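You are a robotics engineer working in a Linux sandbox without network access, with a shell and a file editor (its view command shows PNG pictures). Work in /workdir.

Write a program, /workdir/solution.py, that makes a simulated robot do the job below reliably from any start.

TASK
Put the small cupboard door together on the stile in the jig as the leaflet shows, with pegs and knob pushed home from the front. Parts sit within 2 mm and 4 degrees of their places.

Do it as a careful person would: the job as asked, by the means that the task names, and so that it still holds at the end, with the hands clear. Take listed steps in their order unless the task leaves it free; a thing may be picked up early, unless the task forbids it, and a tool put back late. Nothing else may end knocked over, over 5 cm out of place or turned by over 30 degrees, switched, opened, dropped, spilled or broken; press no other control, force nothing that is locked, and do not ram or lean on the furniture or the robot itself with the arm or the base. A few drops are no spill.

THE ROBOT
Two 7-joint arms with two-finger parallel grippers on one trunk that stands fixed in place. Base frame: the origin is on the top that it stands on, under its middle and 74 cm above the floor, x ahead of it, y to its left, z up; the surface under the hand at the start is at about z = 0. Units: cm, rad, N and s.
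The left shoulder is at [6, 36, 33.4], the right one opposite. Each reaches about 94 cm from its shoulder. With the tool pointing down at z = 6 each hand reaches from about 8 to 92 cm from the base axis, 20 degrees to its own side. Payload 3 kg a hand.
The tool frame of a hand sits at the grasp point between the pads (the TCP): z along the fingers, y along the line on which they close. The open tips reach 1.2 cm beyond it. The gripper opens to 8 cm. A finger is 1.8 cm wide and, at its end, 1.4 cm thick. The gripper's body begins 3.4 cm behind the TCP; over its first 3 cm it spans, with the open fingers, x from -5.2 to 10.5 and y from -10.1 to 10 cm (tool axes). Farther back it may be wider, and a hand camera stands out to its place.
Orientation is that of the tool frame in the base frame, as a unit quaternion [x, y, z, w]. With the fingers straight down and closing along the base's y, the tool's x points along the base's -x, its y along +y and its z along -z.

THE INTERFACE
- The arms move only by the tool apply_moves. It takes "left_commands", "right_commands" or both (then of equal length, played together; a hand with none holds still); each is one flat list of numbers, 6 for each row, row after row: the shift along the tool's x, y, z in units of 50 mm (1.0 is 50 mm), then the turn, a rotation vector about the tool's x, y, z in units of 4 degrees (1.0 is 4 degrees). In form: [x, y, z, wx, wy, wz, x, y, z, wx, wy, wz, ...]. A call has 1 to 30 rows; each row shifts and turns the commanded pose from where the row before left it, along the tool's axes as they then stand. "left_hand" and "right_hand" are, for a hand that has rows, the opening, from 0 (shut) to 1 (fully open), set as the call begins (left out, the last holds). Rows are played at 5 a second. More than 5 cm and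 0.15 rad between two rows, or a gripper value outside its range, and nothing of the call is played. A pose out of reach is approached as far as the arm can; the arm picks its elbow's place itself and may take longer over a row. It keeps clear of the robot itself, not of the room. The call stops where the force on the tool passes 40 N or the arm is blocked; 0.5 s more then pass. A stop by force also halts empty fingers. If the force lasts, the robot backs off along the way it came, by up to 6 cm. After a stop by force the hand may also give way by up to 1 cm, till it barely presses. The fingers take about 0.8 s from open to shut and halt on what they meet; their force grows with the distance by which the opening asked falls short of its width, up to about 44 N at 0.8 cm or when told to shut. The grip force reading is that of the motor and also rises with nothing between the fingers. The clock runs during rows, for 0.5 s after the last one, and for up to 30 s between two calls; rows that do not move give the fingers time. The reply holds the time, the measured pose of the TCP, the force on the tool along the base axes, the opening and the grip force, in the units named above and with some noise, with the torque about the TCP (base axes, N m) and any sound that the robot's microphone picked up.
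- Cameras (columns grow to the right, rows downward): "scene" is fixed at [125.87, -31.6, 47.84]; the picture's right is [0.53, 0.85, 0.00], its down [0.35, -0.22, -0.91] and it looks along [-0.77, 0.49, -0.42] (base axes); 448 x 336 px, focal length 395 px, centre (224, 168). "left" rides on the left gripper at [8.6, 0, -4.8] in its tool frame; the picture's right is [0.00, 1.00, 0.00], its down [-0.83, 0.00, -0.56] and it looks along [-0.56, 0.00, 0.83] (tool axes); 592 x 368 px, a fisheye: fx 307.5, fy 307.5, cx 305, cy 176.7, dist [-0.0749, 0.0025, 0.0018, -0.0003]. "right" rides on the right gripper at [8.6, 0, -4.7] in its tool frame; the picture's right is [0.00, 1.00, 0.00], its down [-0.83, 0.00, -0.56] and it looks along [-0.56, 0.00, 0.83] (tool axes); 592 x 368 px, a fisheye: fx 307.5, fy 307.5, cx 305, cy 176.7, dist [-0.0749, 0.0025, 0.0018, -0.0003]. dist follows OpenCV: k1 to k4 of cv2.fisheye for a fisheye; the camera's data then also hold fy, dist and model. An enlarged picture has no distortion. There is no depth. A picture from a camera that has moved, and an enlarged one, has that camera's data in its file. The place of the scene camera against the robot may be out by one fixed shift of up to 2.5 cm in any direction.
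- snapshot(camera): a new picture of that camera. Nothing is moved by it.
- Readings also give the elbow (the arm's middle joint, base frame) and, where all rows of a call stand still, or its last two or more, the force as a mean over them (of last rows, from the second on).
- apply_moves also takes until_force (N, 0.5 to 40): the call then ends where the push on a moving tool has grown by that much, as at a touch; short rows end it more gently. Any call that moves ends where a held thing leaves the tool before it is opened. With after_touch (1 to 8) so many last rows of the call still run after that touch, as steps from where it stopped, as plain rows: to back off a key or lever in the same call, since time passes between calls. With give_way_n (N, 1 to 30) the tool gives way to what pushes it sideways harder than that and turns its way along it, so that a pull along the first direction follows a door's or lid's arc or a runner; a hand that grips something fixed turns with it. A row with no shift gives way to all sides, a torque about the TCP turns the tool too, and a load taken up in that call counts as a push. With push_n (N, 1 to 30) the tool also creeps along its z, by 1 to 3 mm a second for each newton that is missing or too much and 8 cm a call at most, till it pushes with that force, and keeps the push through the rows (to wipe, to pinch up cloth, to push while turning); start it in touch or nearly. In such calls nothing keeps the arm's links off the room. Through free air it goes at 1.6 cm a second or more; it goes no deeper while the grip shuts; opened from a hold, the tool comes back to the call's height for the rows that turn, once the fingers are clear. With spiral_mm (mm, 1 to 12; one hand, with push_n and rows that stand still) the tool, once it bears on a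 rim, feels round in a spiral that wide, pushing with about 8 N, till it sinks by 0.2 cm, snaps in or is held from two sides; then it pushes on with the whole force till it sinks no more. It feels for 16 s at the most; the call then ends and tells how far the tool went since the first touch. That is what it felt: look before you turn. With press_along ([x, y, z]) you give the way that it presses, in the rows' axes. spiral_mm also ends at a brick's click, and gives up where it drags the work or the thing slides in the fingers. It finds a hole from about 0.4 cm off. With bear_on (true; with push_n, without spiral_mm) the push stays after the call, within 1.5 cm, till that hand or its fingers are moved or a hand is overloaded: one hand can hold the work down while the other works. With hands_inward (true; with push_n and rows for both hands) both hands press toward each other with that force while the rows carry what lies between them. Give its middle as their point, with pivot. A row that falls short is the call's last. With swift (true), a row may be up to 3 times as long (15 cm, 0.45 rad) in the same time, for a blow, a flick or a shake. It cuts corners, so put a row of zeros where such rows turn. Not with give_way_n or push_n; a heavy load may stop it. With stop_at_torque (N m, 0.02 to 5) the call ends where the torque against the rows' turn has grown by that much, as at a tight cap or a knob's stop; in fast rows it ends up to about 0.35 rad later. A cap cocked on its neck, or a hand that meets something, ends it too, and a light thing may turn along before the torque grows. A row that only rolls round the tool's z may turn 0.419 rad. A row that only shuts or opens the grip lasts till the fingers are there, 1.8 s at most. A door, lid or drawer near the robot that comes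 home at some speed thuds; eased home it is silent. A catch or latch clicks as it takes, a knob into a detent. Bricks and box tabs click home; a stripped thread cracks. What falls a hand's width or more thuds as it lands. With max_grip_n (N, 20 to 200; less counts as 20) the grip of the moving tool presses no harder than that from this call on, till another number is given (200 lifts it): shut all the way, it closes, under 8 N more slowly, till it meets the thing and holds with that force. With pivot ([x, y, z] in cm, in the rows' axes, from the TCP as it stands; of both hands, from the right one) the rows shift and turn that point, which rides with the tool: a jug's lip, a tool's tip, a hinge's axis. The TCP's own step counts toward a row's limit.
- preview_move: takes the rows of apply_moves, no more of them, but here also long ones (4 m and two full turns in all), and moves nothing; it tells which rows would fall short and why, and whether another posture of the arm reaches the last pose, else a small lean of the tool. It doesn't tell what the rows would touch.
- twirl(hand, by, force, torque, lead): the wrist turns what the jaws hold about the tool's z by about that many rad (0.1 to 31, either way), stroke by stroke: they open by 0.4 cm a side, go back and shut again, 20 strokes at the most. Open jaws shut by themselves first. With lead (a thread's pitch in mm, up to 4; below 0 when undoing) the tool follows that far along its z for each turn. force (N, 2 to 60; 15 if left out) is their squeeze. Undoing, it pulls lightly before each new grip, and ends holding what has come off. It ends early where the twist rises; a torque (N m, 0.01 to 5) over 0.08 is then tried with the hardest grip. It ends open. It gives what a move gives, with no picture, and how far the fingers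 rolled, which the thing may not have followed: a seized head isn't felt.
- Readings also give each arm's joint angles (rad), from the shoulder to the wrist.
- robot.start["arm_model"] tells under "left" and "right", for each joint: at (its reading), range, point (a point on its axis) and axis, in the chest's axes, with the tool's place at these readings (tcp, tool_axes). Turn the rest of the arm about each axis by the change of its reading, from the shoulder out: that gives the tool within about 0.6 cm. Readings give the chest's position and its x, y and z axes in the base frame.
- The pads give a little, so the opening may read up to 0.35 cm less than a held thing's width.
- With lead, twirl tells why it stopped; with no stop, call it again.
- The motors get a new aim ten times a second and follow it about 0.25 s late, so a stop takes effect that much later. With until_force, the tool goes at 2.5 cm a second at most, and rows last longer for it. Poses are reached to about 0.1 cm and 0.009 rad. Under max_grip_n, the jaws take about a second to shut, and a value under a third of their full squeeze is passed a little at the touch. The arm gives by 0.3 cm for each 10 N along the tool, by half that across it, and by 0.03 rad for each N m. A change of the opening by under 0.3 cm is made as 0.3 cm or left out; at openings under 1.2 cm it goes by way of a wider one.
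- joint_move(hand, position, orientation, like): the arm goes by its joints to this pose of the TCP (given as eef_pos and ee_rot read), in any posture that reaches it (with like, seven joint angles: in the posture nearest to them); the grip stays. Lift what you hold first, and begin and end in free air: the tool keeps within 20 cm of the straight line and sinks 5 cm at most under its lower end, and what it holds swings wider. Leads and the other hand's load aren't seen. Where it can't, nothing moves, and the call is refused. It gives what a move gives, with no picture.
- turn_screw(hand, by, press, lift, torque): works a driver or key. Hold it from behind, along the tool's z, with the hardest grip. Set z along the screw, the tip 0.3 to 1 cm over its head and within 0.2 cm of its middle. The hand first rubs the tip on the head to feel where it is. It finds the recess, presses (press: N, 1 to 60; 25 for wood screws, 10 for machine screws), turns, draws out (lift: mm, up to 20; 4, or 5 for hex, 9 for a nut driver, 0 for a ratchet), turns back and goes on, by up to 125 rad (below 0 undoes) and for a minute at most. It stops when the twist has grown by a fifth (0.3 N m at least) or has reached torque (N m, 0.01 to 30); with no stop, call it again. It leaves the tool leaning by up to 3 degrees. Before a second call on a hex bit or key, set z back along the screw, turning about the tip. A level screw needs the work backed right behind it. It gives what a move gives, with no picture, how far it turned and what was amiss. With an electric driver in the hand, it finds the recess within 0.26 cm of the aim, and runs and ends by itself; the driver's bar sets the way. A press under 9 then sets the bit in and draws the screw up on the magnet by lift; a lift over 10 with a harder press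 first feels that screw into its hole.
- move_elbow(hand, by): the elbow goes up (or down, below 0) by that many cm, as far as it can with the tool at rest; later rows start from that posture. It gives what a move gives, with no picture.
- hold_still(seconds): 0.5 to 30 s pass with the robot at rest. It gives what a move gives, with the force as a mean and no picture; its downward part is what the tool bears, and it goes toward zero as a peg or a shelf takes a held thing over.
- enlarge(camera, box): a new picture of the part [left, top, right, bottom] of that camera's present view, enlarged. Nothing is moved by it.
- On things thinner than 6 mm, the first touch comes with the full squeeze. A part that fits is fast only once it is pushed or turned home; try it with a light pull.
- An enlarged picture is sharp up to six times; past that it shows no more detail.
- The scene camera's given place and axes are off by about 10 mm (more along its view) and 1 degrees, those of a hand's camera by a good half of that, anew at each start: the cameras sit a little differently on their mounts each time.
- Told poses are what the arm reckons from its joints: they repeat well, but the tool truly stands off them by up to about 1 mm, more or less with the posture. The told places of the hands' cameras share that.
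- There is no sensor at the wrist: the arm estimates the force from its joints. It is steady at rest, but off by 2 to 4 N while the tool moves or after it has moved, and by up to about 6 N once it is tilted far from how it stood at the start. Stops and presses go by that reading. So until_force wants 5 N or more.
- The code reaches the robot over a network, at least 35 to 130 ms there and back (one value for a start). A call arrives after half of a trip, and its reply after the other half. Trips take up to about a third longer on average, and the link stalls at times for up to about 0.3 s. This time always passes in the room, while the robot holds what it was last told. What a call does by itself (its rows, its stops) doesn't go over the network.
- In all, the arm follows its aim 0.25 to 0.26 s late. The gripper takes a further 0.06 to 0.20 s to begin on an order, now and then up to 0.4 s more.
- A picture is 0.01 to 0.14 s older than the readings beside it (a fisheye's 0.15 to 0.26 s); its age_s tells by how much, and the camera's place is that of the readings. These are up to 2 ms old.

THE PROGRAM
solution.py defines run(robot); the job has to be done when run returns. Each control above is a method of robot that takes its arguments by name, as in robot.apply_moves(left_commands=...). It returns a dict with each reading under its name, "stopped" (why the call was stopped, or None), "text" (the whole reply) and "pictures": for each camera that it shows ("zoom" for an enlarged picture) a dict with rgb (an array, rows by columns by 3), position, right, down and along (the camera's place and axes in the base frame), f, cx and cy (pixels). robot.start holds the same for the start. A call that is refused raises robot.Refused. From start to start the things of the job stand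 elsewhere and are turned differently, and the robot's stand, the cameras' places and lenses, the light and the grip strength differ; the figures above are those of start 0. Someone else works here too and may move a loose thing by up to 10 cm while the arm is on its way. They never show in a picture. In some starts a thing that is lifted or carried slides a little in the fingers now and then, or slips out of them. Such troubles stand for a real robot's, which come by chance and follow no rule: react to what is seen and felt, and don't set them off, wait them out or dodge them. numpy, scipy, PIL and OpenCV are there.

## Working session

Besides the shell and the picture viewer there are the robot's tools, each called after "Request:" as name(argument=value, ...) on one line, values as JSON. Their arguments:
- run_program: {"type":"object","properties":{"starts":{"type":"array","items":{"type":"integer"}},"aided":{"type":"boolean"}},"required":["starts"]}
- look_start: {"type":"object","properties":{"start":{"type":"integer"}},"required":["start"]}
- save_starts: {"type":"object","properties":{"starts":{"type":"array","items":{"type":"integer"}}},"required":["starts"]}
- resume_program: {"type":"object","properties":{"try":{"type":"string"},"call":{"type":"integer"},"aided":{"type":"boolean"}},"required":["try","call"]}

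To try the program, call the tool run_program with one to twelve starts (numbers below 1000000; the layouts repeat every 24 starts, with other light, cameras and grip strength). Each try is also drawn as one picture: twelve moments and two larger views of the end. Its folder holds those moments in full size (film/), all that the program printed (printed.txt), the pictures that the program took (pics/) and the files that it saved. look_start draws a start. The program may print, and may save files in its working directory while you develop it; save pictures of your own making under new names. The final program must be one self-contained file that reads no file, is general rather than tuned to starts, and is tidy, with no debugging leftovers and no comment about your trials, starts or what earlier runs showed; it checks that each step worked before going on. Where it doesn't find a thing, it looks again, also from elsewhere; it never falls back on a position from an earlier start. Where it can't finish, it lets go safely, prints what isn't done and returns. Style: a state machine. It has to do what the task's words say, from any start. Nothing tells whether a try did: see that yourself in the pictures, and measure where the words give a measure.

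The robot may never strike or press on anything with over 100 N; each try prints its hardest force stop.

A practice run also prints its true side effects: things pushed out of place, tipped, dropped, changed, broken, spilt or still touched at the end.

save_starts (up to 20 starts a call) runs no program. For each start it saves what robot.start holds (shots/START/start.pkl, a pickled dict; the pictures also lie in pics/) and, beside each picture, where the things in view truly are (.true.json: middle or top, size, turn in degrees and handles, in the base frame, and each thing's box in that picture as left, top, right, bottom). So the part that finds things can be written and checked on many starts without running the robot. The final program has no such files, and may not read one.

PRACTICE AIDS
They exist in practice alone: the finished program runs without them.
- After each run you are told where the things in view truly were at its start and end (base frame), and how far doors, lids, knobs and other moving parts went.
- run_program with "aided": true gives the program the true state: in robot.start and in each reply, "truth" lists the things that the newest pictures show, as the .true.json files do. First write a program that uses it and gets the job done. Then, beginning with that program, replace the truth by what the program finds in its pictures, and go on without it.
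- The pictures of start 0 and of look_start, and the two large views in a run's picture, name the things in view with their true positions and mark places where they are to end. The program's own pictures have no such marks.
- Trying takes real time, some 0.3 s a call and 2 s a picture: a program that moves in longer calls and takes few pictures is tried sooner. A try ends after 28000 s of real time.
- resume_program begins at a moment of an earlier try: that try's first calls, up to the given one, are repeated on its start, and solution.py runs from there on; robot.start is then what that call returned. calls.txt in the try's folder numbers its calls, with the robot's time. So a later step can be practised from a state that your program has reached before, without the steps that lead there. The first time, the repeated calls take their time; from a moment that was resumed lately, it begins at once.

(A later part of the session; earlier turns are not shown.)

```bash
cd /workdir; ls runs/059_start120 runs/059_start120/pics | head -40; cat runs/059_start120/printed.txt; tail -30 runs/059_start120/calls.txt; cat dev/cases.py | head -40; cat src/j_job.py
```

```text
runs/059_start120:
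calls.txt
film
film.png
pics
printed.txt
solution.py

runs/059_start120/pics:
000_left.json
000_left.png
000_right.json
000_right.png
000_scene.json
000_scene.png
003_zoom.json
003_zoom.png
007_zoom.json
007_zoom.png
011_zoom.json
011_zoom.png
014_zoom.json
014_zoom.png
021_zoom.json
021_zoom.png
025_zoom.json
025_zoom.png
029_zoom.json
029_zoom.png
033_zoom.json
033_zoom.png
036_zoom.json
036_zoom.png
037_zoom.json
037_zoom.png
038_zoom.json
038_zoom.png
043_zoom.json
043_zoom.png
050_zoom.json
Not done: end rail, panel, panel, knob stile, peg, peg, peg, peg, knob (no hand can get at the rail)
195 471.4 s joint_move
196 472.7 s hold_still
197 472.7 s enlarge
198 504.3 s hold_still
199 504.3 s enlarge
200 535.9 s hold_still
201 535.9 s enlarge
202 567.5 s hold_still
203 567.5 s enlarge
204 599.1 s hold_still
205 599.2 s enlarge
206 630.7 s hold_still
207 630.8 s enlarge
208 662.3 s hold_still
209 662.4 s enlarge
210 693.9 s hold_still
211 694.0 s enlarge
212 725.5 s hold_still
213 725.6 s enlarge
214 757.1 s hold_still
215 757.2 s enlarge
216 788.8 s hold_still
217 788.8 s enlarge
218 820.4 s hold_still
219 820.4 s enlarge
220 852.0 s hold_still
221 852.0 s enlarge
222 883.6 s hold_still
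223 883.6 s enlarge
224 915.2 s hold_still
exec(open('/workdir/dev/lib.py').read())
CASES=[('047_start1049','0288'),('047_start1049','0340'),('048_start1057','0261'),('048_start1057','0314'),('048_start1060','0315'),('048_start1062','0506'),('048_start1064','0288'),('048_start1067','0331'),('048_start1067','0377'),('048_start1056','0079'),('048_start1056','0160')]
def case(k):
    d,ck=CASES[k]; job=load_ck(f'/workdir/runs/{d}/ck/{ck}.pkl'); b=job.bench
    if '1056' in d: part=[r for r in b.loose('rail') if r.place[1,3]>8][0]
    else: part=max(b.loose('panel'),key=lambda p:min(norm(p.place[:3,3]-r[:3,3]) for r in RACKS['panel']))
    part.failures=[]
    return job,part
def plan_view(job,part,extra=(),s=8):
    B=inv(job.bench.board.pose); im=np.full((52*s,84*s,3),255,np.uint8)
    items=[(b.boxes,(0,0,255) if b is part else (90,90,90)) for b in job.bench.bodies]+list(extra)
    for bx,col in items:
        bx=bx.at(B)
        for P,H in zip(bx.poses,bx.halves):
            c=carry(P,CORNERS*H); p=np.column_stack([(c[:,0]+42)*s,(30-c[:,1])*s]).astype('f4')
            cv2.polylines(im,[cv2.convexHull(p).astype('i4')],True,col,1)
    c=carry(part.place,CORNERS*[3.92,.25,5.05])
    cv2.putText(im,f'mid {part.place[:3,3].round(1)} z {c[:,2].min():.1f}..{c[:,2].max():.1f} n {part.place[:3,1].round(2)}',(5,15),0,.5,(200,0,0),1)
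    return im


# ----------------------------------------------------------------------------
# The job
# ----------------------------------------------------------------------------
State = enum.Enum("State", "SURVEY SEARCH SORT CHOOSE SLIDE TAKE HAND_OVER LAY_DOWN INSERT VERIFY PRESS "
                           "CHECK RECOVER GIVE_UP FINISH END")
HOME = 0.10          # a part that stands out by less than this is home
TOLERANCE = 0.19     # and by less than this, once more pushing brings nothing
HOLDING = 8          # the least squeeze (N) of fingers that hold something
RELAYED = ("stile", "panel")     # the kinds that are large enough to go from hand to hand
PATIENCE = 45        # the effort that one part may take: 1 for each fresh choice, 2 for each setback


class Job:
    """The state machine. Each state is the method of its name, which returns the next state."""

    def __init__(self, robot):
        self.rig = Rig(robot)
        self.bench = Bench(self.rig)
        self.slot = self.part = self.plan = self.helper = None
        self.state, self.trouble = State.SURVEY, Trouble("no way was found")
        self.efforts, self.tries, self.checks = collections.Counter(), 0, 0

    def run(self):
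        while self.state is not State.END:
            log("---", self.state.name) if self.state.name not in "CHOOSE TAKE INSERT VERIFY" else None  # DBG
            checkpoint(self) if self.state.name in "CHOOSE CHECK" else None  # DBG
            try:
                self.state = getattr(self, self.state.name.lower())()
            except Exception as trouble:
                log(__import__('traceback').format_exc()) if not isinstance(trouble, Trouble) else None  # DBG
                log("!!! trouble in", self.state.name, trouble)  # DBG
                self.trouble, self.rig.unseen = trouble, Boxes()
                self.state = (State.FINISH if self.state is State.GIVE_UP
                              else State.RECOVER if self.may_spend(2) else State.GIVE_UP)

    def may_spend(self, effort):
        """Count the effort against the present stage of the work. Tells whether there is patience left."""
        stage = sum(slot.done for slot in self.bench.slots)
        self.efforts[stage] += effort
        return self.efforts[stage] <= PATIENCE

    # -- finding -------------------------------------------------------------
    def survey(self):
        if not self.bench.survey():
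            raise Trouble("the board does not show clearly")
        return State.CHOOSE

    def search(self):
        """Look for what is lost. A rail that lies on something unknown is first taken off it."""
        bench = self.bench
        near = bench.lost[0].near
        cover = next((rail for rail in bench.loose("rail") if rail.boxes.bottom > DECK + 1), None)
        if cover and near is None:
            bench.lost[0].near = cover.middle
            self.rig.unseen = Boxes.span(both(10, cover.middle[0]), both(10, cover.middle[1]), (0, cover.boxes.bottom))
            return self.make_room([cover])
        bench.reset()
        bench.search(carry(bench.home, self.rig.rng.uniform((-35, -15, 0), (25, 20, 0))) if near is None else near)
        if bench.lost:
            bench.lost[0].near = None
            bench.survey()
        if bench.lost:
            raise Trouble(f"a {bench.lost[0].kind} is not to be found")
        return State.CHOOSE

    def sort(self):
        """Tell the middle rail from the end rails, and their grooved sides, by looking at the sides."""
        bench = self.bench
        rails = [b for b in bench.bodies if b.kind == "rail"]
        for rail, side in itertools.product(bench.loose("rail"), (-1, 1)):
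            if sort_rails(rails)[2] < 1.9 and abs(rail.grooves[int(side > 0)]) < 0.7 and not bench.read_side(rail, side):
                bench.lose(rail, rail.middle)
                bench.views = []
                return State.SEARCH
        if bench.views:
            bench.calibrate()
        middle, ends, lead = sort_rails(rails)
        log("lead", lead)  # DBG
        if lead < 0.7:
            doubtful = min(bench.loose("rail"), key=lambda rail: np.abs(rail.grooves).sum() + rail.moves / 2)
            doubtful.grooves /= 2
            return self.make_room([doubtful])
        middle.shape = MIDDLE_RAIL
        for rail, side in ends.items():
            rail.shape = END_RAIL
            if side == 0:
                rail.place, rail.grooves = rail.place @ turn(Z, math.pi), rail.grooves[::-1]
        return State.CHOOSE

    # -- planning ------------------------------------------------------------
    def plan_for(self, part, slot):
        def liking(tools, targets):
            """A hand is better whose camera looks down, at the leading end, and into the place."""
            tips = np.einsum("nba,nb->na", tools[:, :3, :3], targets[:, :3, 3] + slot.lead * slot.way - tools[:, :3, 3])
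            sight = unit(carry(inv(CAMERA_MOUNT), tips))
            into = np.einsum("nab,nb->na", (tools @ CAMERA_MOUNT)[:, :3, :3], sight) @ slot.way
            return (3 * np.maximum(np.arccos(sight[:, 2]) - 0.4, 0) + 5 * np.maximum(0.5 - into, 0)
                    + 10 * np.maximum(into - 0.9, 0) * slot.is_pin + 2 * (tools[:, 2, 0] > 0.5))

        place = moved(slot.pose, -slot.is_pin * (0.9 if part.base in self.rig.arms else 0.3) * slot.way)
        return choose(self.rig, part, [place @ t for t in slot.turns], (slot.depth + 3.5) * slot.way, liking)

    def errands(self):
        """The best order for what comes next, as slot, part and plan; all rails are thought through together."""
        bench = self.bench
        step = next(step for step in bench.steps if not all(slot.part for slot in step))
        slots = [slot for slot in step if not slot.part]
        parts = [p for p in bench.loose(step[0].kind) if (p.shape is MIDDLE_RAIL) == (step[0].name == "middle rail")]
        orders = []
        for slot, part in itertools.product(slots if step[0].kind == "rail" else slots[:1], parts):
            orders.append([(slot, part, self.plan_for(part, slot))])
            if part.kind == "rail" and len(bench.loose("rail")) > 1:
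                before = part.place
                slot.part, part.base, part.place = part, bench.hinge, slot.place
                orders[-1] += self.errands()
                slot.part, part.base, part.place = None, bench.board, before
        return min(orders, key=lambda order: sum(plan.cost if plan else 100 - k for k, (_, _, plan) in enumerate(order)))

    def choose(self):
        bench = self.bench
        if not self.may_spend(1):
            return State.GIVE_UP
        if not (bench.found and bench.track()):
            return State.SURVEY
        if any(arm.load for arm in self.rig.arms):
            return self.carry_on()
        self.tries = 0
        if bench.lost:
            return State.SEARCH
        if any(rail.shape is RAIL for rail in bench.loose("rail")):
            return State.SORT
        self.slot = next((slot for slot in bench.slots if slot.part and not slot.done), None)
        if self.slot:
            return State.VERIFY
        if all(slot.done for slot in bench.slots):
            return State.CHECK
        errands = self.errands()
        awkward = [part for _, part, plan in errands if plan is None]
        if awkward and awkward[0].kind in RELAYED:
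            self.slot, self.part, _ = errands[0]
            self.plan = choose_lift(self.rig, self.part)
            if self.plan:
                return State.TAKE
        if awkward:
            try:
                return self.make_room(awkward if awkward[0].kind == "rail" else bench.loose(awkward[0].kind))
            except Trouble:
                if errands[0][2] is None:
                    raise
        self.slot, self.part, self.plan = errands[0]
        return State.TAKE

    def carry_on(self):
        """With a part in the hand: try its place again, or get a fresh grip by the other hand or by laying it down."""
        again, lay = self.slot and self.plan_for(self.part, self.slot), None
        if self.part.kind in RELAYED and (not (again and self.part.base.hold.sure) or self.tries >= 4) and self.tries < 6:
            self.plan = choose_relay(self.rig, self.part.base)
            if self.plan:
                return State.HAND_OVER
        if not again or self.tries >= 4:
            lay = self.plan_to_lay(self.part)
        if not (again or lay):
            raise Trouble(f"no place to lay the {self.part.kind} down")
        self.slot, self.plan = (None, lay) if lay else (self.slot, again)
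        return State.LAY_DOWN if lay else State.INSERT

    def resting_places(self, part):
        bench = self.bench
        if part.kind == "rail":
            return [spot @ t for spot in free_spots(self.rig, bench.board, part) for t in HALF_TURNS]
        taken = [b.middle for b in bench.loose() if b is not part or part.kind != "stile"]
        racks = [bench.board.pose @ place for place in RACKS[part.kind]]
        turns = next(slot.turns for slot in bench.slots if slot.kind == part.kind)
        return [rack @ t for rack in racks if all(norm(rack[:3, 3] - m) > 2.5 for m in taken) for t in turns]

    def plan_to_lay(self, part):
        """A plan to lay the part where it is easy to take, or None.

        Failing that, a pin is laid on the open board, and so is any part that is in the hand, as flat as may be.
        """
        rig, board = self.rig, self.bench.board
        plan = choose(rig, part, self.resting_places(part), -LIFT * Z, worst=FAIR)
        if not plan and part.is_pin:
            plan = choose(rig, part, open_spots(board, part), -LIFT * Z, worst=ROUGH)
        if not plan and part.base in rig.arms:
            plan = choose(rig, part, bare_spots(rig, board, part), -LIFT * Z, lambda _, spots: 2 * spots[:, 2, 3])
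        return plan

    def make_room(self, parts):
        """Plan to lay or slide one of the parts, or else a rail next to one, to where it is easy to take."""
        bench = self.bench
        neighbours = [rail for rail in bench.loose("rail") if rail not in parts
                      and any(rail.boxes.gaps(np.eye(4)[None], part.boxes)[0] < 3 for part in parts)]
        self.slot = None
        for self.part in sorted(parts + neighbours, key=lambda part: part.moves // 2):
            if self.part.moves >= 6:
                continue
            lay, slide = self.plan_to_lay(self.part), None
            if self.part.kind in RELAYED + ("rail",) and not (lay and (lay.hold.sure or self.part.moves % 2)):
                slide = Slides(self.rig, bench.board, self.part).best()
            if lay or slide:
                self.plan = slide or lay
                self.part.moves += 1
                return State.SLIDE if slide else State.TAKE
        raise Trouble(f"no hand can get at the {parts[0].kind}")

    # -- handling ------------------------------------------------------------
    def approach(self, arm, part, q, gap):
        """Bring the hand before the part and look at it once more. Tells whether it is there."""
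        rig = self.rig
        rig.jaws(arm, gap)
        rig.bring(arm, q)
        before = part.pose
        if not self.bench.refit(part, arm):
            self.bench.lose(part, part.middle)
            return False
        far, angle = apart(before, part.pose)
        return far < 0.8 and (angle < 0.12 or part.is_pin)

    def shove(self, arm, start, plan):
        """Come down behind a part that lies at the start pose, and push it along."""
        rig, behind = self.rig, start @ moved(plan.tool, -STAND_OFF * plan.way)
        rig.settle(arm, behind @ shift(z=-1.2))
        rig.glide(arm, behind, 0.3, until_force=5)
        if apart(arm.pose, behind)[0] > 0.35:
            raise Trouble(f"the fingers did not get down behind the {self.part.kind}")
        rig.follow(arm, [start @ plan.tool, *start @ plan.path @ plan.tool], until_force=8)

    def drag(self, arm, start, plan):
        """Press on the top of a part that lies at the start pose, or is propped there, and draw it along."""
        rig, touch = self.rig, start @ plan.tool
        rig.settle(arm, moved(touch, (1.2 + 2 * (self.part.middle[2] - start[2, 3])) * Z))
        if rig.glide(arm, moved(touch, -0.7 * Z), 0.3, until_force=5):
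            raise Trouble(f"the fingers did not meet the {self.part.kind}")
        rig.follow(arm, start @ plan.path[[0, 0, *range(len(plan.path))]] @ inv(start) @ arm.aim,
< truncated lines 328-393 >
...(giver, taker)
        rig.park(giver)
        self.tries = 0
        return State.CHOOSE

    def let_go(self, arm, base):
        """Ease off any push, open the fingers and draw the hand back."""
        if apart(arm.aim, arm.pose)[0] > 0.15:
            self.rig.glide(arm, arm.pose, 0.3)
        self.rig.jaws(arm, arm.gap + 0.9)
        arm.load.ride(base)
        arm.load = None
        self.rig.glide(arm, arm.aim @ shift(z=-BACK))

    def lay_down(self):
        rig, bench, part, arm, target = self.rig, self.bench, self.part, self.plan.arm, self.plan.target
        rig.bring(arm, self.plan.q_place)
        self.feel_load(arm)
        target = inv(bench.board.pose) @ target
        bench.measure(arm, bench.look(arm, around(part)), bench.board.pose @ target)
        goal = bench.board.pose @ target @ inv(part.place)
        rig.settle(arm, moved(goal, (3.2 if part.kind == "panel" else 1.2) * Z))
        rig.glide(arm, moved(goal, -0.4 * Z), 0.3, until_force=6)
        if abs(arm.middle[2] - goal[2, 3]) > 0.6 and self.tries < 6:
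            raise Trouble(f"the {part.kind} did not come to rest")
        self.let_go(arm, bench.board)
        part.place, part.failures = target, []
        if not bench.refit(part, arm, 1.5, 0.3):
            bench.lose(part, part.middle)
        return State.CHOOSE

    def feel_load(self, arm):
        if arm.gap < 0.3 or arm.squeeze < HOLDING:
            raise Trouble(f"the {self.part.kind} left the fingers")
        if abs(arm.gap - arm.hold.width) > 0.5:
            arm.hold = arm.hold._replace(width=arm.gap, sure=False)

    def tool_for(self, ahead):
        """The tool's pose with the held part so far before its place."""
        slot, part = self.slot, self.part
        return moved(slot.nearest(part.pose, slot.pose), -ahead * slot.way) @ inv(part.place)

    def gauge(self, arm, earlier=()):
        """Measure the held part against its place. Gives the new views."""
        slot, part, bench = self.slot, self.part, self.bench
        self.feel_load(arm)
        window = CORNERS * slot.window @ bench.hinge.pose[:3, :3].T
        tip = part.middle + min(slot.lead, (slot.mouth - part.middle) @ slot.way) * slot.way
        views = bench.look(arm, np.vstack([tip + window, slot.mouth + window]), self.helper)
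        held, door = bench.measure(arm, views, shift(*slot.mouth), earlier)
        if door < 0.6:
            bench.found = self.tries < 1
            raise Trouble("the door is not where it was")
        if held < 0.45:
            raise Trouble(f"the {part.kind} does not show in the hand")
        return views

    def left_to_go(self, arm):
        return (self.tool_for(0)[:3, 3] - arm.middle) @ self.slot.way

    def push(self, arm, aim, force, step=0.3):
        """Push the held part on till so much is left or the force is reached. Gives what is left."""
        way = self.slot.way
        self.rig.glide(arm, moved(arm.aim, (self.tool_for(aim) - arm.aim)[:3, 3] @ way * way), step, until_force=force)
        self.feel_load(arm)
        left = self.left_to_go(arm)
        log("pushed", force, "left", round(left, 3), arm.force @ self.bench.hinge.pose[:3, :3], (arm.middle - self.tool_for(left)[:3, 3]) @ self.bench.hinge.pose[:3, :3])  # DBG
        return left

    def feel_in(self, arm):
        """Let the held part, which bears on a rim, feel round for its way in."""
        self.rig.play(arm, np.zeros((3, 6)), push_n=10, spiral_mm=3.5,
                      press_along=(self.slot.way @ arm.pose[:3, :3]).tolist())
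        log("spiral")  # DBG

    def enter(self, arm):
        """Push the held part in gently, and see that it has truly entered. Gives what is left."""
        slot, part = self.slot, self.part
        enough = 0.3 if part.kind == "panel" else 1.26 if slot.is_pin else slot.depth - 0.45
        aim, force = 0.8 if slot.is_pin else -0.4, 7 if slot.pinched else 10
        left = self.push(arm, aim, force)
        if slot.pinched:
            self.rig.wriggle(arm, slot.way)
            left = self.push(arm, aim, force)
        elif left > enough and self.tries:
            self.feel_in(arm)
            left = self.push(arm, aim, force)
        if left < enough:
            held = part.place
            self.gauge(arm)
            left = self.left_to_go(arm)
            off, angle = apart(self.tool_for(left) @ part.place, part.pose)
            log("entered", round(left, 2), round(off, 2), round(angle, 3))  # DBG
            part.place = held if slot.is_pin else part.place
            if left < enough + 0.15 and off < 1.0 and angle < 0.4:
                return left
        raise Trouble(f"the {part.kind} does not go in")

    def drive_home(self, arm, left):
        """Push harder on the held part, which has entered, and let go of it."""
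        slot, part = self.slot, self.part
        for force, aim in slot.pushes:
            if left > max(1.5 * aim, 0.08):
                left = self.push(arm, aim, force, 0.15)
        if left > (1.4 if slot.is_pin else 0.4):
            raise Trouble(f"the {part.kind} does not go home")
        slot.part, part.slot = part, slot
        slot.plan = self.plan._replace(hold=arm.hold) if arm.hold.sure else self.plan
        self.let_go(arm, self.bench.hinge)
        return State.PRESS if slot.is_pin else State.VERIFY

    def insert(self):
        rig, bench, slot, arm = self.rig, self.bench, self.slot, self.plan.arm
        self.feel_load(arm)
        if apart(arm.pose, self.tool_for(slot.depth + 2))[0] > 1:
            rig.bring(arm, self.plan.q_place)
        bench.reset()
        rig.settle(arm, moved(self.tool_for(slot.depth + 2), bench.hinge.pose[:3, :3] @ slot.aside))
        self.feel_load(arm)
        way_in = [self.tool_for(ahead) for ahead in np.linspace(slot.depth + 0.6, 0, 4)]
        self.helper = bench.post_helper(arm, slot, way_in + [way_in[-1] @ shift(z=-BACK)])
        views = self.gauge(arm)
        if room_along(HAND + fingers(arm.gap), self.tool_for(0.9 * slot.is_pin)[None], rig.all_but(self.part),
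                      -slot.depth * slot.way)[0] < -0.1:
            raise Trouble(f"the {self.part.kind} has slid too far in the fingers")
        rig.settle(arm, self.tool_for(slot.depth + 0.7))
        self.gauge(arm, views)
        rig.settle(arm, self.tool_for(slot.depth + 0.4))
        if slot.kind == "panel" and self.push(arm, slot.depth - 2.0, 10) > slot.depth - 1.7:
            raise Trouble("the panel does not pass between the tenons")
        return self.drive_home(arm, self.enter(arm))

    def verify(self):
        slot, bench = self.slot, self.bench
        if not bench.track():
            return State.SURVEY
        out = bench.inspect(slot)
        if out is None and slot.is_pin and slot.presses < 2:
            return State.PRESS
        if out is None:
            bench.lose(slot.part, slot.part.middle)
            raise Trouble(f"the {slot.name} is not in its place")
        if out > (HOME if slot.presses < 2 else TOLERANCE):
            return State.PRESS
        slot.done = True
        return State.CHOOSE

    def press(self):
        """Bring home a part that stands out: pinch or poke a pin, take hold of any other and push again."""
        rig, slot, part = self.rig, self.slot, self.slot.part
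        slot.presses += 1
        if slot.presses > 5:
            self.trouble = Trouble(f"the {slot.name} does not go home")
            return State.GIVE_UP
        if slot.is_pin:
            if not self.bench.track():
                return State.SURVEY
            for other in self.bench.slots:
                other.shaken = other.is_pin and other.done
            (self.pinch_home if slot.pinched else self.poke_home)(-part.shape.edges[:, 0, 1].min())
            part.pose = slot.nearest(part.pose, slot.pose)
            return State.VERIFY
        self.part, self.plan = part, slot.plan
        arm, hold = self.plan.arm, self.plan.hold
        rig.jaws(arm, hold.width + 0.9)
        rig.bring(arm, self.plan.q_place)
        if self.bench.standing_out(slot, self.bench.look(arm, around(part, 2.0))) is None:
            return State.VERIFY
        target = inv(self.bench.home) @ self.plan.target
        part.pose = moved(self.bench.board.pose @ target, part.middle - (self.bench.board.pose @ target)[:3, 3])
        self.grasp(arm, part, hold, -3 * slot.way)
        slot.part = part.slot = None
        return self.drive_home(arm, slot.depth)

    def reach_pin(self, tools, costs, gap):
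        """Bring a hand to the best of the tool poses, which are given against the slot's place. Gives the arm."""
        rig, slot, tools = self.rig, self.slot, np.array(tools)
        poses, plans = slot.pose @ tools, []
        backs = -BACK * poses[:, :3, 2]
        free = room_along(HAND.grown(0.25) + fingers(gap), poses, rig.all_but(slot.part), backs) > 0.05
        for arm in rig.arms:
            q, awkward = postures_along(rig, arm, poses, [backs], rig.all_but(arm))
            plans += zip(np.where(free, costs + awkward, np.inf), itertools.repeat(arm), q, tools)
        cost, arm, q, tool = min(plans, key=lambda plan: plan[0])
        if not np.isfinite(cost):
            raise Trouble(f"no hand reaches the {slot.name}")
        rig.jaws(arm, gap)
        rig.bring(arm, q)
        if self.bench.align(self.bench.look(arm, carry(slot.pose, CORNERS * [5, 4, 3])), slot.pose) < 0.45:
            raise Trouble("the door does not show clearly")
        rig.settle(arm, slot.pose @ tool @ shift(z=-4))
        if not rig.glide(arm, slot.pose @ tool, 0.5, until_force=9):
            raise Trouble(f"the hand met something at the {slot.name}")
        return arm

    def pinch_home(self, head):
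        """Squeeze a pin, whose head is so long, and its stile together."""
        rig, slot, width = self.rig, self.slot, head + 2.0
        over = shift(0, 2 - width / 2, 0) @ turn(X, math.pi * (slot.place[2, 2] < 0))
        ways = grid((0, -0.3, 0.3), (-1, 1))
        arm = self.reach_pin([over @ pinch(side * Y, lean, (0, 0, 0)) for lean, side in ways], abs(ways[:, 0]), width + 3.4)
        rig.jaws(arm, 0)
        rig.read(rig.robot.hold_still(seconds=0.7))
        log("pinched", arm.name, arm.gap, width, arm.force @ self.bench.hinge.pose[:3, :3])  # DBG
        there = arm.gap > width - 0.5
        rig.jaws(arm, width + 2.0)
        rig.glide(arm, arm.aim @ shift(z=-BACK))
        if not there:
            self.bench.lose(slot.part, slot.part.middle)
            raise Trouble(f"the {slot.name} is not in its hole")

    def poke_home(self, head):
        """Push on the end of a pin, whose head is so long, with the edge of the shut fingers."""
        rig, slot = self.rig, self.slot
        ways = grid(np.array([35, 40, 45, 50, 60]) * DEG, (0, math.pi))
        tools = [shift(y=-head - 2) @ edgewise(tilt) @ turn(Z, flip) for tilt, flip in ways]
        arm = self.reach_pin(tools, abs(ways[:, 0] - 45 * DEG), 0)
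        start, force = arm.aim, 1 + 7 * slot.presses
        rig.glide(arm, moved(start, (2.1 + 0.04 * force) * slot.way), 0.15, until_force=force)
        log("poked", arm.name, (arm.middle - start[:3, 3]) @ self.bench.hinge.pose[:3, :3], arm.force @ self.bench.hinge.pose[:3, :3])  # DBG
        rig.glide(arm, start, 0.7)
        rig.glide(arm, start @ shift(z=-BACK))

    def check(self):
        """Look closely once more at the pins that were shaken, and at what looks amiss in a view of the whole door."""
        self.checks += 1
        if self.checks > 5:
            return State.FINISH
        doubtful = [slot for slot in self.bench.slots if slot.shaken] or self.bench.review()
        for slot in doubtful:
            slot.done, slot.shaken, slot.presses = False, False, 0
        return State.CHOOSE if doubtful else State.FINISH

    # -- when something went wrong ---------------------------------------------
    def over_rest(self, part):
        return norm((part.middle - carry(self.bench.board.pose, part.rest[:3, 3]))[:2]) < 3

    def recover(self):
        """Find out what the hands hold, and draw them back. A part that slips as it is lifted is set down again."""
        rig, bench, slot = self.rig, self.bench, self.slot
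        rig.read(rig.robot.hold_still(seconds=1.0))
        if isinstance(self.trouble, Knock):
            bench.found = False
        for arm in sorted(rig.arms, key=lambda arm: bool(arm.load)):
            part = arm.load
            if part and arm.squeeze < HOLDING:
                rig.jaws(arm, 0)
            if part and arm.gap < 0.3:
                if not self.over_rest(part):
                    bench.lose(part, part.middle)
                part.base, part.place, arm.load = bench.board, part.rest, None
            elif part and abs(arm.gap - arm.hold.width) > 0.5 and self.over_rest(part):
                rig.glide(arm, moved(arm.pose, -LIFT * Z), 0.4, until_force=5)
                self.let_go(arm, bench.board)
                part.place = part.rest
            if arm.load:
                self.tries += 1
                if slot and apart(arm.pose, self.tool_for(slot.depth / 2))[0] < slot.depth / 2 + 1.5:
                    if slot.pinched:
                        rig.wriggle(arm, slot.way, min(self.left_to_go(arm) - slot.depth, 0))
                    rig.glide(arm, moved(arm.aim, (self.left_to_go(arm) - slot.depth - 2) * slot.way), 0.6)
                elif rig.clearance(arm, arm.q, rig.shell(arm), rig.obstacles(arm))[0] < 1.5:
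                    rig.glide(arm, moved(arm.pose, LIFT * Z), until_force=15)
            elif rig.clearance(arm, arm.q, rig.shell(arm), rig.obstacles(arm))[0] < 1.5:
                rig.jaws(arm, max(arm.gap + 0.9, arm.hold.width + 0.9 if part else 0))
                rig.glide(arm, arm.pose @ shift(z=-BACK), until_force=15)
        for arm in rig.arms:
            if not arm.load:
                with contextlib.suppress(Trouble):
                    rig.park(arm)
        return State.CHOOSE

    def give_up(self):
        """Put down what a hand still holds."""
        rig, part, self.slot = self.rig, self.part, None
        for arm in rig.arms:
            if arm.load:
                with contextlib.suppress(Trouble, rig.robot.Refused):
                    self.plan = self.plan_to_lay(part)
                    if self.plan:
                        self.lay_down()
            if arm.load:
                rig.glide(arm, moved(arm.pose, -arm.middle[2] * Z), 0.5, until_force=6)
                self.let_go(arm, self.bench.board)
        return State.FINISH

    def finish(self):
        for arm in self.rig.arms:
                self.rig.park(arm)
        undone = [slot.name for slot in self.bench.slots if not slot.done]
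        print(f"Not done: {', '.join(undone)} ({self.trouble})" if undone else "The door is together.")
        return State.END


def run(robot):
    (restored(robot) if robot.start["time"] > 1 else Job(robot)).run()  # DBG
    return  # DBG
    Job(robot).run()
```

Request:
save_starts(starts=[120])

```text
shots/120: start.pkl, pics/000_scene.true.json, pics/000_right.true.json, pics/000_left.true.json
```

```bash
cd /workdir; python3 - <<'E'
import json,pickle
t=json.load(open('shots/120/pics/000_scene.true.json'))
print(json.dumps(t)[:3000])
s=pickle.load(open('shots/120/start.pkl','rb'))
print(s.keys()); print(s['text'][:1500] if 'text' in s else '')
s0=pickle.load(open('shots/0/start.pkl','rb'))
print(s0['text'][:1500])
E
cat dev/lib.py | head -60; sed -n 1,140p src/e_robot.py
```

```text
{"time_s": 0.0, "things": [{"name": "knob stile", "centre": [58.3, 11.7, 3.0], "size": [26.0, 2.0, 3.2], "yaw": 135.0, "tilt": 180, "foot_top_z": [1.4, 4.6], "box": [193, 184, 246, 239]}, {"name": "end rail", "centre": [83.5, -5.2, 2.4], "size": [3.2, 2.0, 13.8], "yaw": -178.0, "tilt": 90, "foot_top_z": [1.4, 3.4], "box": [140, 267, 238, 305]}, {"name": "middle rail", "centre": [78.7, -0.8, 8.3], "size": [3.2, 2.0, 13.8], "yaw": -57.0, "tilt": 0, "foot_top_z": [1.4, 15.2], "box": [195, 181, 218, 270]}, {"name": "end rail", "centre": [49.4, -10.2, 2.4], "size": [3.2, 2.0, 13.8], "yaw": -151.0, "tilt": 90, "foot_top_z": [1.4, 3.4], "box": [75, 205, 108, 225]}, {"name": "cherry door panel", "centre": [30.1, 18.7, 6.5], "size": [7.9, 1.3, 10.1], "yaw": 135.0, "tilt": 0, "foot_top_z": [1.4, 11.5], "box": [195, 140, 208, 180]}, {"name": "cherry door panel", "centre": [24.8, 13.4, 6.5], "size": [7.9, 1.3, 10.1], "yaw": 135.0, "tilt": 0, "foot_top_z": [1.4, 11.5], "box": [169, 138, 184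, 168]}, {"name": "walnut peg", "centre": [45.4, 24.8, 3.2], "size": [1.3, 1.3, 3.1], "yaw": 135.0, "tilt": 90, "foot_top_z": [2.6, 3.9], "box": [243, 182, 256, 188]}, {"name": "walnut peg", "centre": [42.2, 28.0, 3.2], "size": [1.3, 1.3, 3.1], "yaw": 135.0, "tilt": 90, "foot_top_z": [2.6, 3.9], "box": [248, 178, 261, 183]}, {"name": "walnut peg", "centre": [39.0, 31.2, 3.2], "size": [1.3, 1.3, 3.1], "yaw": 135.0, "tilt": 90, "foot_top_z": [2.6, 3.9], "box": [253, 173, 265, 179]}, {"name": "walnut peg", "centre": [35.8, 34.4, 3.2], "size": [1.3, 1.3, 3.1], "yaw": 135.0, "tilt": 90, "foot_top_z": [2.6, 3.9], "box": [257, 170, 269, 175]}, {"name": "walnut door knob", "centre": [36.2, 24.9, 3.2], "size": [2.2, 2.2, 4.3], "yaw": 135.0, "tilt": 90, "foot_top_z": [2.1, 4.3], "box": [225, 172, 241, 181]}, {"name": "hinge stile", "centre": [47.0, 0.3, 6.0], "size": [26.0, 2.0, 3.2], "yaw": 135.0, "tilt": 0, "foot_top_z": [4.4, 7.6], "box": [115, 166, 183, 210]}, {"name": "door board", "centre": [50.6, 3.9, 3.6], "size": [70.0, 34.0, 7.2], "yaw": 135.0, "tilt": 0, "foot_top_z": [0.0, 7.2], "box": [0, 164, 286, 320]}, {"name": "cupboard door leaflet", "centre": [27.8, -17.7, 13.3], "size": [42.0, 19.3, 26.5], "yaw": 127.0, "tilt": 0, "foot_top_z": [0.0, 26.5], "box": [0, 82, 144, 236]}]}
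dict_keys(['stopped', 'text', 'time', 'left_eef_pos', 'left_ee_rot', 'left_wrist_force', 'left_ft_torque', 'left_finger_gap', 'left_gripper_force', 'left_joint angles', 'left_elbow', 'right_eef_pos', 'right_ee_rot', 'right_wrist_force', 'right_ft_torque', 'right_finger_gap', 'right_gripper_force', 'right_joint angles', 'right_elbow', 'chest position', 'chest axes', 'pictures', 'arm_model'])
time: 0.0
left_eef_pos: [49.04, 42.74, 30.77]
left_ee_rot: [0.0, 1.0, 0.0, 0.0]
left_wrist_force: [0.0, 0.0, 0.0]
left_ft_torque: [0.0, 0.0, 0.0]
left_finger_gap: 8.0
left_gripper_force: 0.0
left_joint angles: [-0.173, -0.309, 0.017, 2.47, 0.007, 0.979, -0.161]
left_elbow: [4.3, 35.6, 66.0]
right_eef_pos: [59.19, -3.64, 33.57]
right_ee_rot: [0.0, 1.0, 0.0, 0.0]
right_wrist_force: [0.0, 0.0, 0.0]
right_ft_torque: [0.0, 0.0, 0.0]
right_finger_gap: 8.0
right_gripper_force: 0.1
right_joint angles: [0.45, 0.225, 0.106, 1.766, -0.026, 1.152, 0.564]
right_elbow: [19.21, -28.7, 62.4]
chest position: [-0.01, -0.01, 33.4]
chest axes: [[1.0, -0.0002, 0.0], [0.0002, 1.0, 0.0], [0.0, 0.0, 1.0]]
time: 0.0
left_eef_pos: [51.11, 36.75, 39.14]
left_ee_rot: [0.0, 1.0, 0.0, 0.0]
left_wrist_force: [0.0, 0.0, 0.0]
left_ft_torque: [0.0, 0.0, 0.0]
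left_finger_gap: 8.0
left_gripper_force: 0.1
left_joint angles: [0.0, -0.332, -0.016, 2.271, -0.005, 1.203, -0.012]
left_elbow: [3.5, 36.09, 65.99]
right_eef_pos: [60.54, -10.2, 38.15]
right_ee_rot: [0.0, 1.0, 0.0, 0.001]
right_wrist_force: [0.0, 0.0, 0.0]
right_ft_torque: [0.0, 0.0, 0.0]
right_finger_gap: 8.0
right_gripper_force: 0.0
right_joint angles: [0.356, 0.138, 0.091, 1.765, -0.014, 1.237, 0.45]
right_elbow: [17.39, -30.89, 63.6]
chest position: [0.02, 0.0, 33.41]
chest axes: [[1.0, -0.0002, 0.0], [0.0002, 1.0, 0.0], [0.0, 0.0, 1.0]]
import pickle,glob,time,sys
exec(''.join(open(f).read() for f in sorted(glob.glob('/workdir/src/*.py'))))
def log(*a): print(*a)
def keep(*a): pass
np.set_printoptions(precision=3,suppress=True,linewidth=150)
def draw(v,bodies,sc=1,extra=()):
    im=cv2.resize(v.rgb[...,::-1].copy(),None,fx=sc,fy=sc,interpolation=cv2.INTER_CUBIC if sc>=1 else cv2.INTER_AREA)
    scr=boxes_of(list(bodies)+list(extra))
    for k,b in enumerate(bodies):
        pts,n=v.outline(b,scr,900)
        if len(pts):
            px,_=v.project(carry(b.pose,pts))
            for p in (px+0.5)*sc: cv2.circle(im,(int(p[0]),int(p[1])),0,[(0,255,0),(0,0,255),(255,0,255),(0,255,255)][k%4],-1)
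    return im
def sheet(ims,nc,out='/workdir/dev/m.png'):
    h=max(i.shape[0] for i in ims); w=max(i.shape[1] for i in ims); nr=(len(ims)+nc-1)//nc
    M=np.zeros((nr*h,nc*w,3),np.uint8)
    for k,i in enumerate(ims):
        r,c=divmod(k,nc); M[r*h:r*h+i.shape[0],c*w:c*w+i.shape[1]]=i
    cv2.imwrite(out,M)
def ortho(v,F,xr,yr,s,grid=1):
    A,Bq=np.meshgrid(np.arange(xr[0],xr[1],1/s)+.5/s,np.arange(yr[0],yr[1],1/s)+.5/s)
    px,ok=v.project(carry(F,np.dstack([A,Bq,0*A])))
    im=cv2.remap(v.rgb[...,::-1].copy(),px.astype('f4'),None,cv2.INTER_CUBIC)
    for g in np.arange(math.ceil(xr[0]/grid)*grid,xr[1],grid):
        x=int((g-xr[0])*s); im[::4,x]=(0,255,0); cv2.putText(im,f'{g:g}',(x,12),0,.4,(0,0,255),1)
    for g in np.arange(math.ceil(yr[0]/grid)*grid,yr[1],grid):
        y=int((g-yr[0])*s); im[y,::4]=(0,255,0); cv2.putText(im,f'{g:g}',(0,y),0,.4,(0,0,255),1)
    return im
def unpack(r):
    if isinstance(r,str): return r
    r['pictures']={c:{**p,'rgb':cv2.imdecode(np.frombuffer(p['rgb'],np.uint8),1)} for c,p in r['pictures'].items()}; return r
def records(d):
    f=open(d+'/rec.pkl','rb')
    while True:
        try: n,kw,r=pickle.load(f)
        except EOFError: return
        yield n,kw,unpack(r)
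class End(BaseException): pass
class Replay:
    class Refused(Exception): pass
    def __init__(s,d,upto=10**9):
        s.it=records(d); s.start=next(s.it)[2]; s.n=0; s.upto=upto; s.truth=s.start.get('truth'); s.time=0
    def __getattr__(s,name):
        def call(**kw):
            s.n+=1
            try: n,k,r=next(s.it)
            except StopIteration: raise End('end')
            if n!=name or s.n>s.upto: raise End(f'call {s.n}: recorded {n}, asked {name}')
            if isinstance(r,str): raise s.Refused(r)
            s.time=r.get('time',s.time)
            if r.get('truth'): s.truth=r['truth']
            return r
        return call
def true_things(start):
    import json
    T={}
    for c in ['scene','right','left']:
        for t in json.load(open(f'/workdir/shots/{start%24}/pics/000_{c}.true.json'))['things']: T[t['name'],tuple(t['centre'])]=t
    return list(T.values())


# ----------------------------------------------------------------------------
# The arms: clearance, paths, moves and pictures
# ----------------------------------------------------------------------------
class Trouble(Exception):
    """A step did not work."""


class NoWay(Trouble):
    """An arm cannot get to where it should."""


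class Knock(Trouble):
    """An arm met something in what should have been free air."""


class Arm(Body):
    """One arm. As a body it is its tool frame, on which a held part rides."""

    def __init__(self, name, model, chest):
        super().__init__(name, None, np.eye(4))
        self.name, self.chain = name, Chain(model, chest)
        self.lens = Lens()
        self.q, self.gap, self.squeeze = self.chain.at, 8.0, 0.0
        self.aim = None                       # the pose last commanded, from which rows go on
        self.load, self.hold = None, None     # the part in the hand, and how it was taken
        shoulder, _, upper, elbow, wrist, _, flange = self.chain.points
        bend, back = self.chain.axes[3], -self.chain.tool[:3, 2]
        side = self.chain.axes[5] * np.sign(-shoulder[1])     # each forearm bows inward, round the wrist
        fore = self.chain.axes[4] * np.sign(self.chain.axes[4] @ (wrist - elbow))
        balls = [(1, shoulder + s * (upper - shoulder), 6.3) for s in (0.45, 0.7, 0.95)]
        balls += [(2, elbow + s * bend, 5.8) for s in (-6, 0, 6)]
        balls += [(4, wrist - s * fore + t * side, r) for s, t, r in
                  ((35, 0, 5.8), (29, 0, 5.8), (23, 0, 5.6), (18, 5, 4.6), (12, 8, 4), (6, 9, 4), (0, 8, 5.2))]
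        balls += [(5, wrist + s * side, 5.2) for s in (-1, 3)]
        balls += [(5, flange + s * back, 4.8) for s in (7.5, 11, 14.5)]
        self.ball_links, self.ball_points, self.ball_radii = (np.array(c) for c in zip(*balls))
        self.column = Boxes.span(both(8, shoulder[0]), both(8, shoulder[1]), (0, shoulder[2] + 6))
        self.column += Boxes.span((shoulder[0] - 16, shoulder[0] + 9), both(10, shoulder[1]), (0, 14))

    def balls(self, links):
        m = links[:, self.ball_links]
        return np.einsum("nkab,kb->nka", m[..., :3, :3], self.ball_points) + m[..., :3, 3]

    def limbs(self, q=None, swell=0.9):
        """Boxes round the links."""
        links = self.chain.links(self.q if q is None else q)
        poses = links[0, self.ball_links].copy()
        poses[:, :3, 3] = self.balls(links)[0]
        return Boxes(poses, swell * self.ball_radii[:, None] * np.ones(3))

    @property
    def boxes(self):
        return (HAND + fingers(self.gap)).at(self.pose) + self.limbs()


class Rig:
    """The robot, and the bodies that it has to keep clear of."""

    def __init__(self, robot):
        self.robot, self.rng = robot, np.random.default_rng(1)
        start = robot.start
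        chest = pose(np.array(start["chest axes"]).T, start["chest position"])
        self.arms = self.left, self.right = [Arm(n, start["arm_model"][n], chest) for n in ("left", "right")]
        self.scene_lens = Lens()
        self.cameras = start["pictures"]
        self.room = (Boxes.span((-40, 140), both(120), (-20, 0)) + Boxes.span((-20, 5.5), both(5), (0, 110))
                     + Boxes.span((-40, 6), both(26), (0, 15)) + self.left.column + self.right.column)
        self.bodies, self.unseen = [], Boxes()
        self.read(start)
        for arm in self.arms:
            arm.aim = arm.pose

    def other(self, arm):
        return self.right if arm is self.left else self.left

    def read(self, reply):
        for arm in self.arms:
            if arm.name + "_eef_pos" in reply:
                arm.pose = pose(Rotation.from_quat(reply[arm.name + "_ee_rot"]).as_matrix(),
                                reply[arm.name + "_eef_pos"])
                arm.q = np.array(reply[arm.name + "_joint angles"])
                arm.gap, arm.squeeze = reply[arm.name + "_finger_gap"], reply[arm.name + "_gripper_force"]
                arm.force = np.array(reply[arm.name + "_wrist_force"])  # DBG
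        return reply

    # -- clearance -----------------------------------------------------------
    def all_but(self, body):
        """The room and all that stands in it, but for the body and what rides on it."""
        return self.room + self.unseen + boxes_of([b for b in self.bodies if body not in b.lineage()])

    def obstacles(self, arm):
        return self.all_but(arm) + self.other(arm).boxes.grown(1.0)

    def shell(self, arm, gap=None):
        """The hand with what it holds, in the tool frame."""
        boxes = HAND + fingers(arm.gap if gap is None else gap)
        return boxes + arm.load.shape.boxes.at(arm.load.place) if arm.load else boxes

    def clearances(self, arm, q, shell, obstacles):
        """How far hand and links stay from each obstacle, and lastly from each other, in each posture.

        The links count as 1.5 cm thicker.
        """
        links = arm.chain.links(q)
        tools, balls = links[:, 6] @ arm.chain.tool, arm.balls(links)
        gaps = obstacles.distances(balls[:, 2:].reshape(-1, 3)).reshape(len(obstacles), len(links), -1)
        gaps = np.minimum((gaps - arm.ball_radii[2:]).min(axis=2).T - 1.5, shell.gap_table(tools, obstacles))
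        own = np.einsum("nba,nkb->nka", tools[:, :3, :3], balls[:, :11] - tools[:, None, :3, 3])
        own = (shell + HAND).distances(own.reshape(-1, 3)).min(axis=0).reshape(len(links), -1) - arm.ball_radii[:11]
        return np.column_stack([gaps, own.min(axis=1) - 0.5])

    def clearance(self, arm, q, shell, obstacles):
        return self.clearances(arm, q, shell, obstacles).min(axis=1)

    def postures(self, arm, goals, tries=8):
        """Postures for each goal, (goals, tries, 7), and how awkward each is (inf where it falls short)."""
        goals = np.reshape(goals, (-1, 4, 4))
        chain = arm.chain
        seeds = np.tile(chain.at, (len(goals), tries, 1))
        way = goals[:, :3, 3] - 15 * goals[:, :3, 2] - chain.points[0]
        seeds[..., 0] = chain.axes[0, 2] * np.arctan2(way[:, 1], way[:, 0])[:, None]
        seeds[..., 1:6] = 0.5, 0, 1.8, 0, 1.2
        seeds[..., 6] = np.resize([0.8, -2.4, -0.8], tries)
        seeds[:, 4:, :6] += self.rng.normal(size=seeds[:, 4:, :6].shape) * [0.3, 0.2, 0.4, 0.2, 1.0, 0.4]
        seeds[:, 3] = arm.q
        q, ok = chain.solve(np.repeat(goals, tries, axis=0), seeds, 36, 0.08)
        cost = (4 * np.maximum(0.45 - chain.room(q), 0) + 0.8 * np.abs(q[:, 2]) + 0.2 * np.abs(q[:, 4])
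                + 3 * np.maximum(0.85 - q[:, 3], 0) + 2 * np.maximum(0.35 - q[:, 5], 0))
        ok &= (chain.room(q) > 0.12) & (q[:, 3] > 0.6)
        return q.reshape(len(goals), tries, 7), np.where(ok, cost, np.inf).reshape(len(goals), tries)

    def reachable(self, arm, goals, shell, obstacles, margin, tries=8):
        """For each goal the best posture that is clear, and its awkwardness."""
        q, cost = self.postures(arm, goals, tries)
        ok = np.isfinite(cost)
        if ok.any():
            cost[ok] = np.where(self.clearance(arm, q[ok], shell, obstacles) > margin, cost[ok], np.inf)
        best = (cost + 0.1 * norm(q - arm.q, axis=2)).argmin(axis=1)
```

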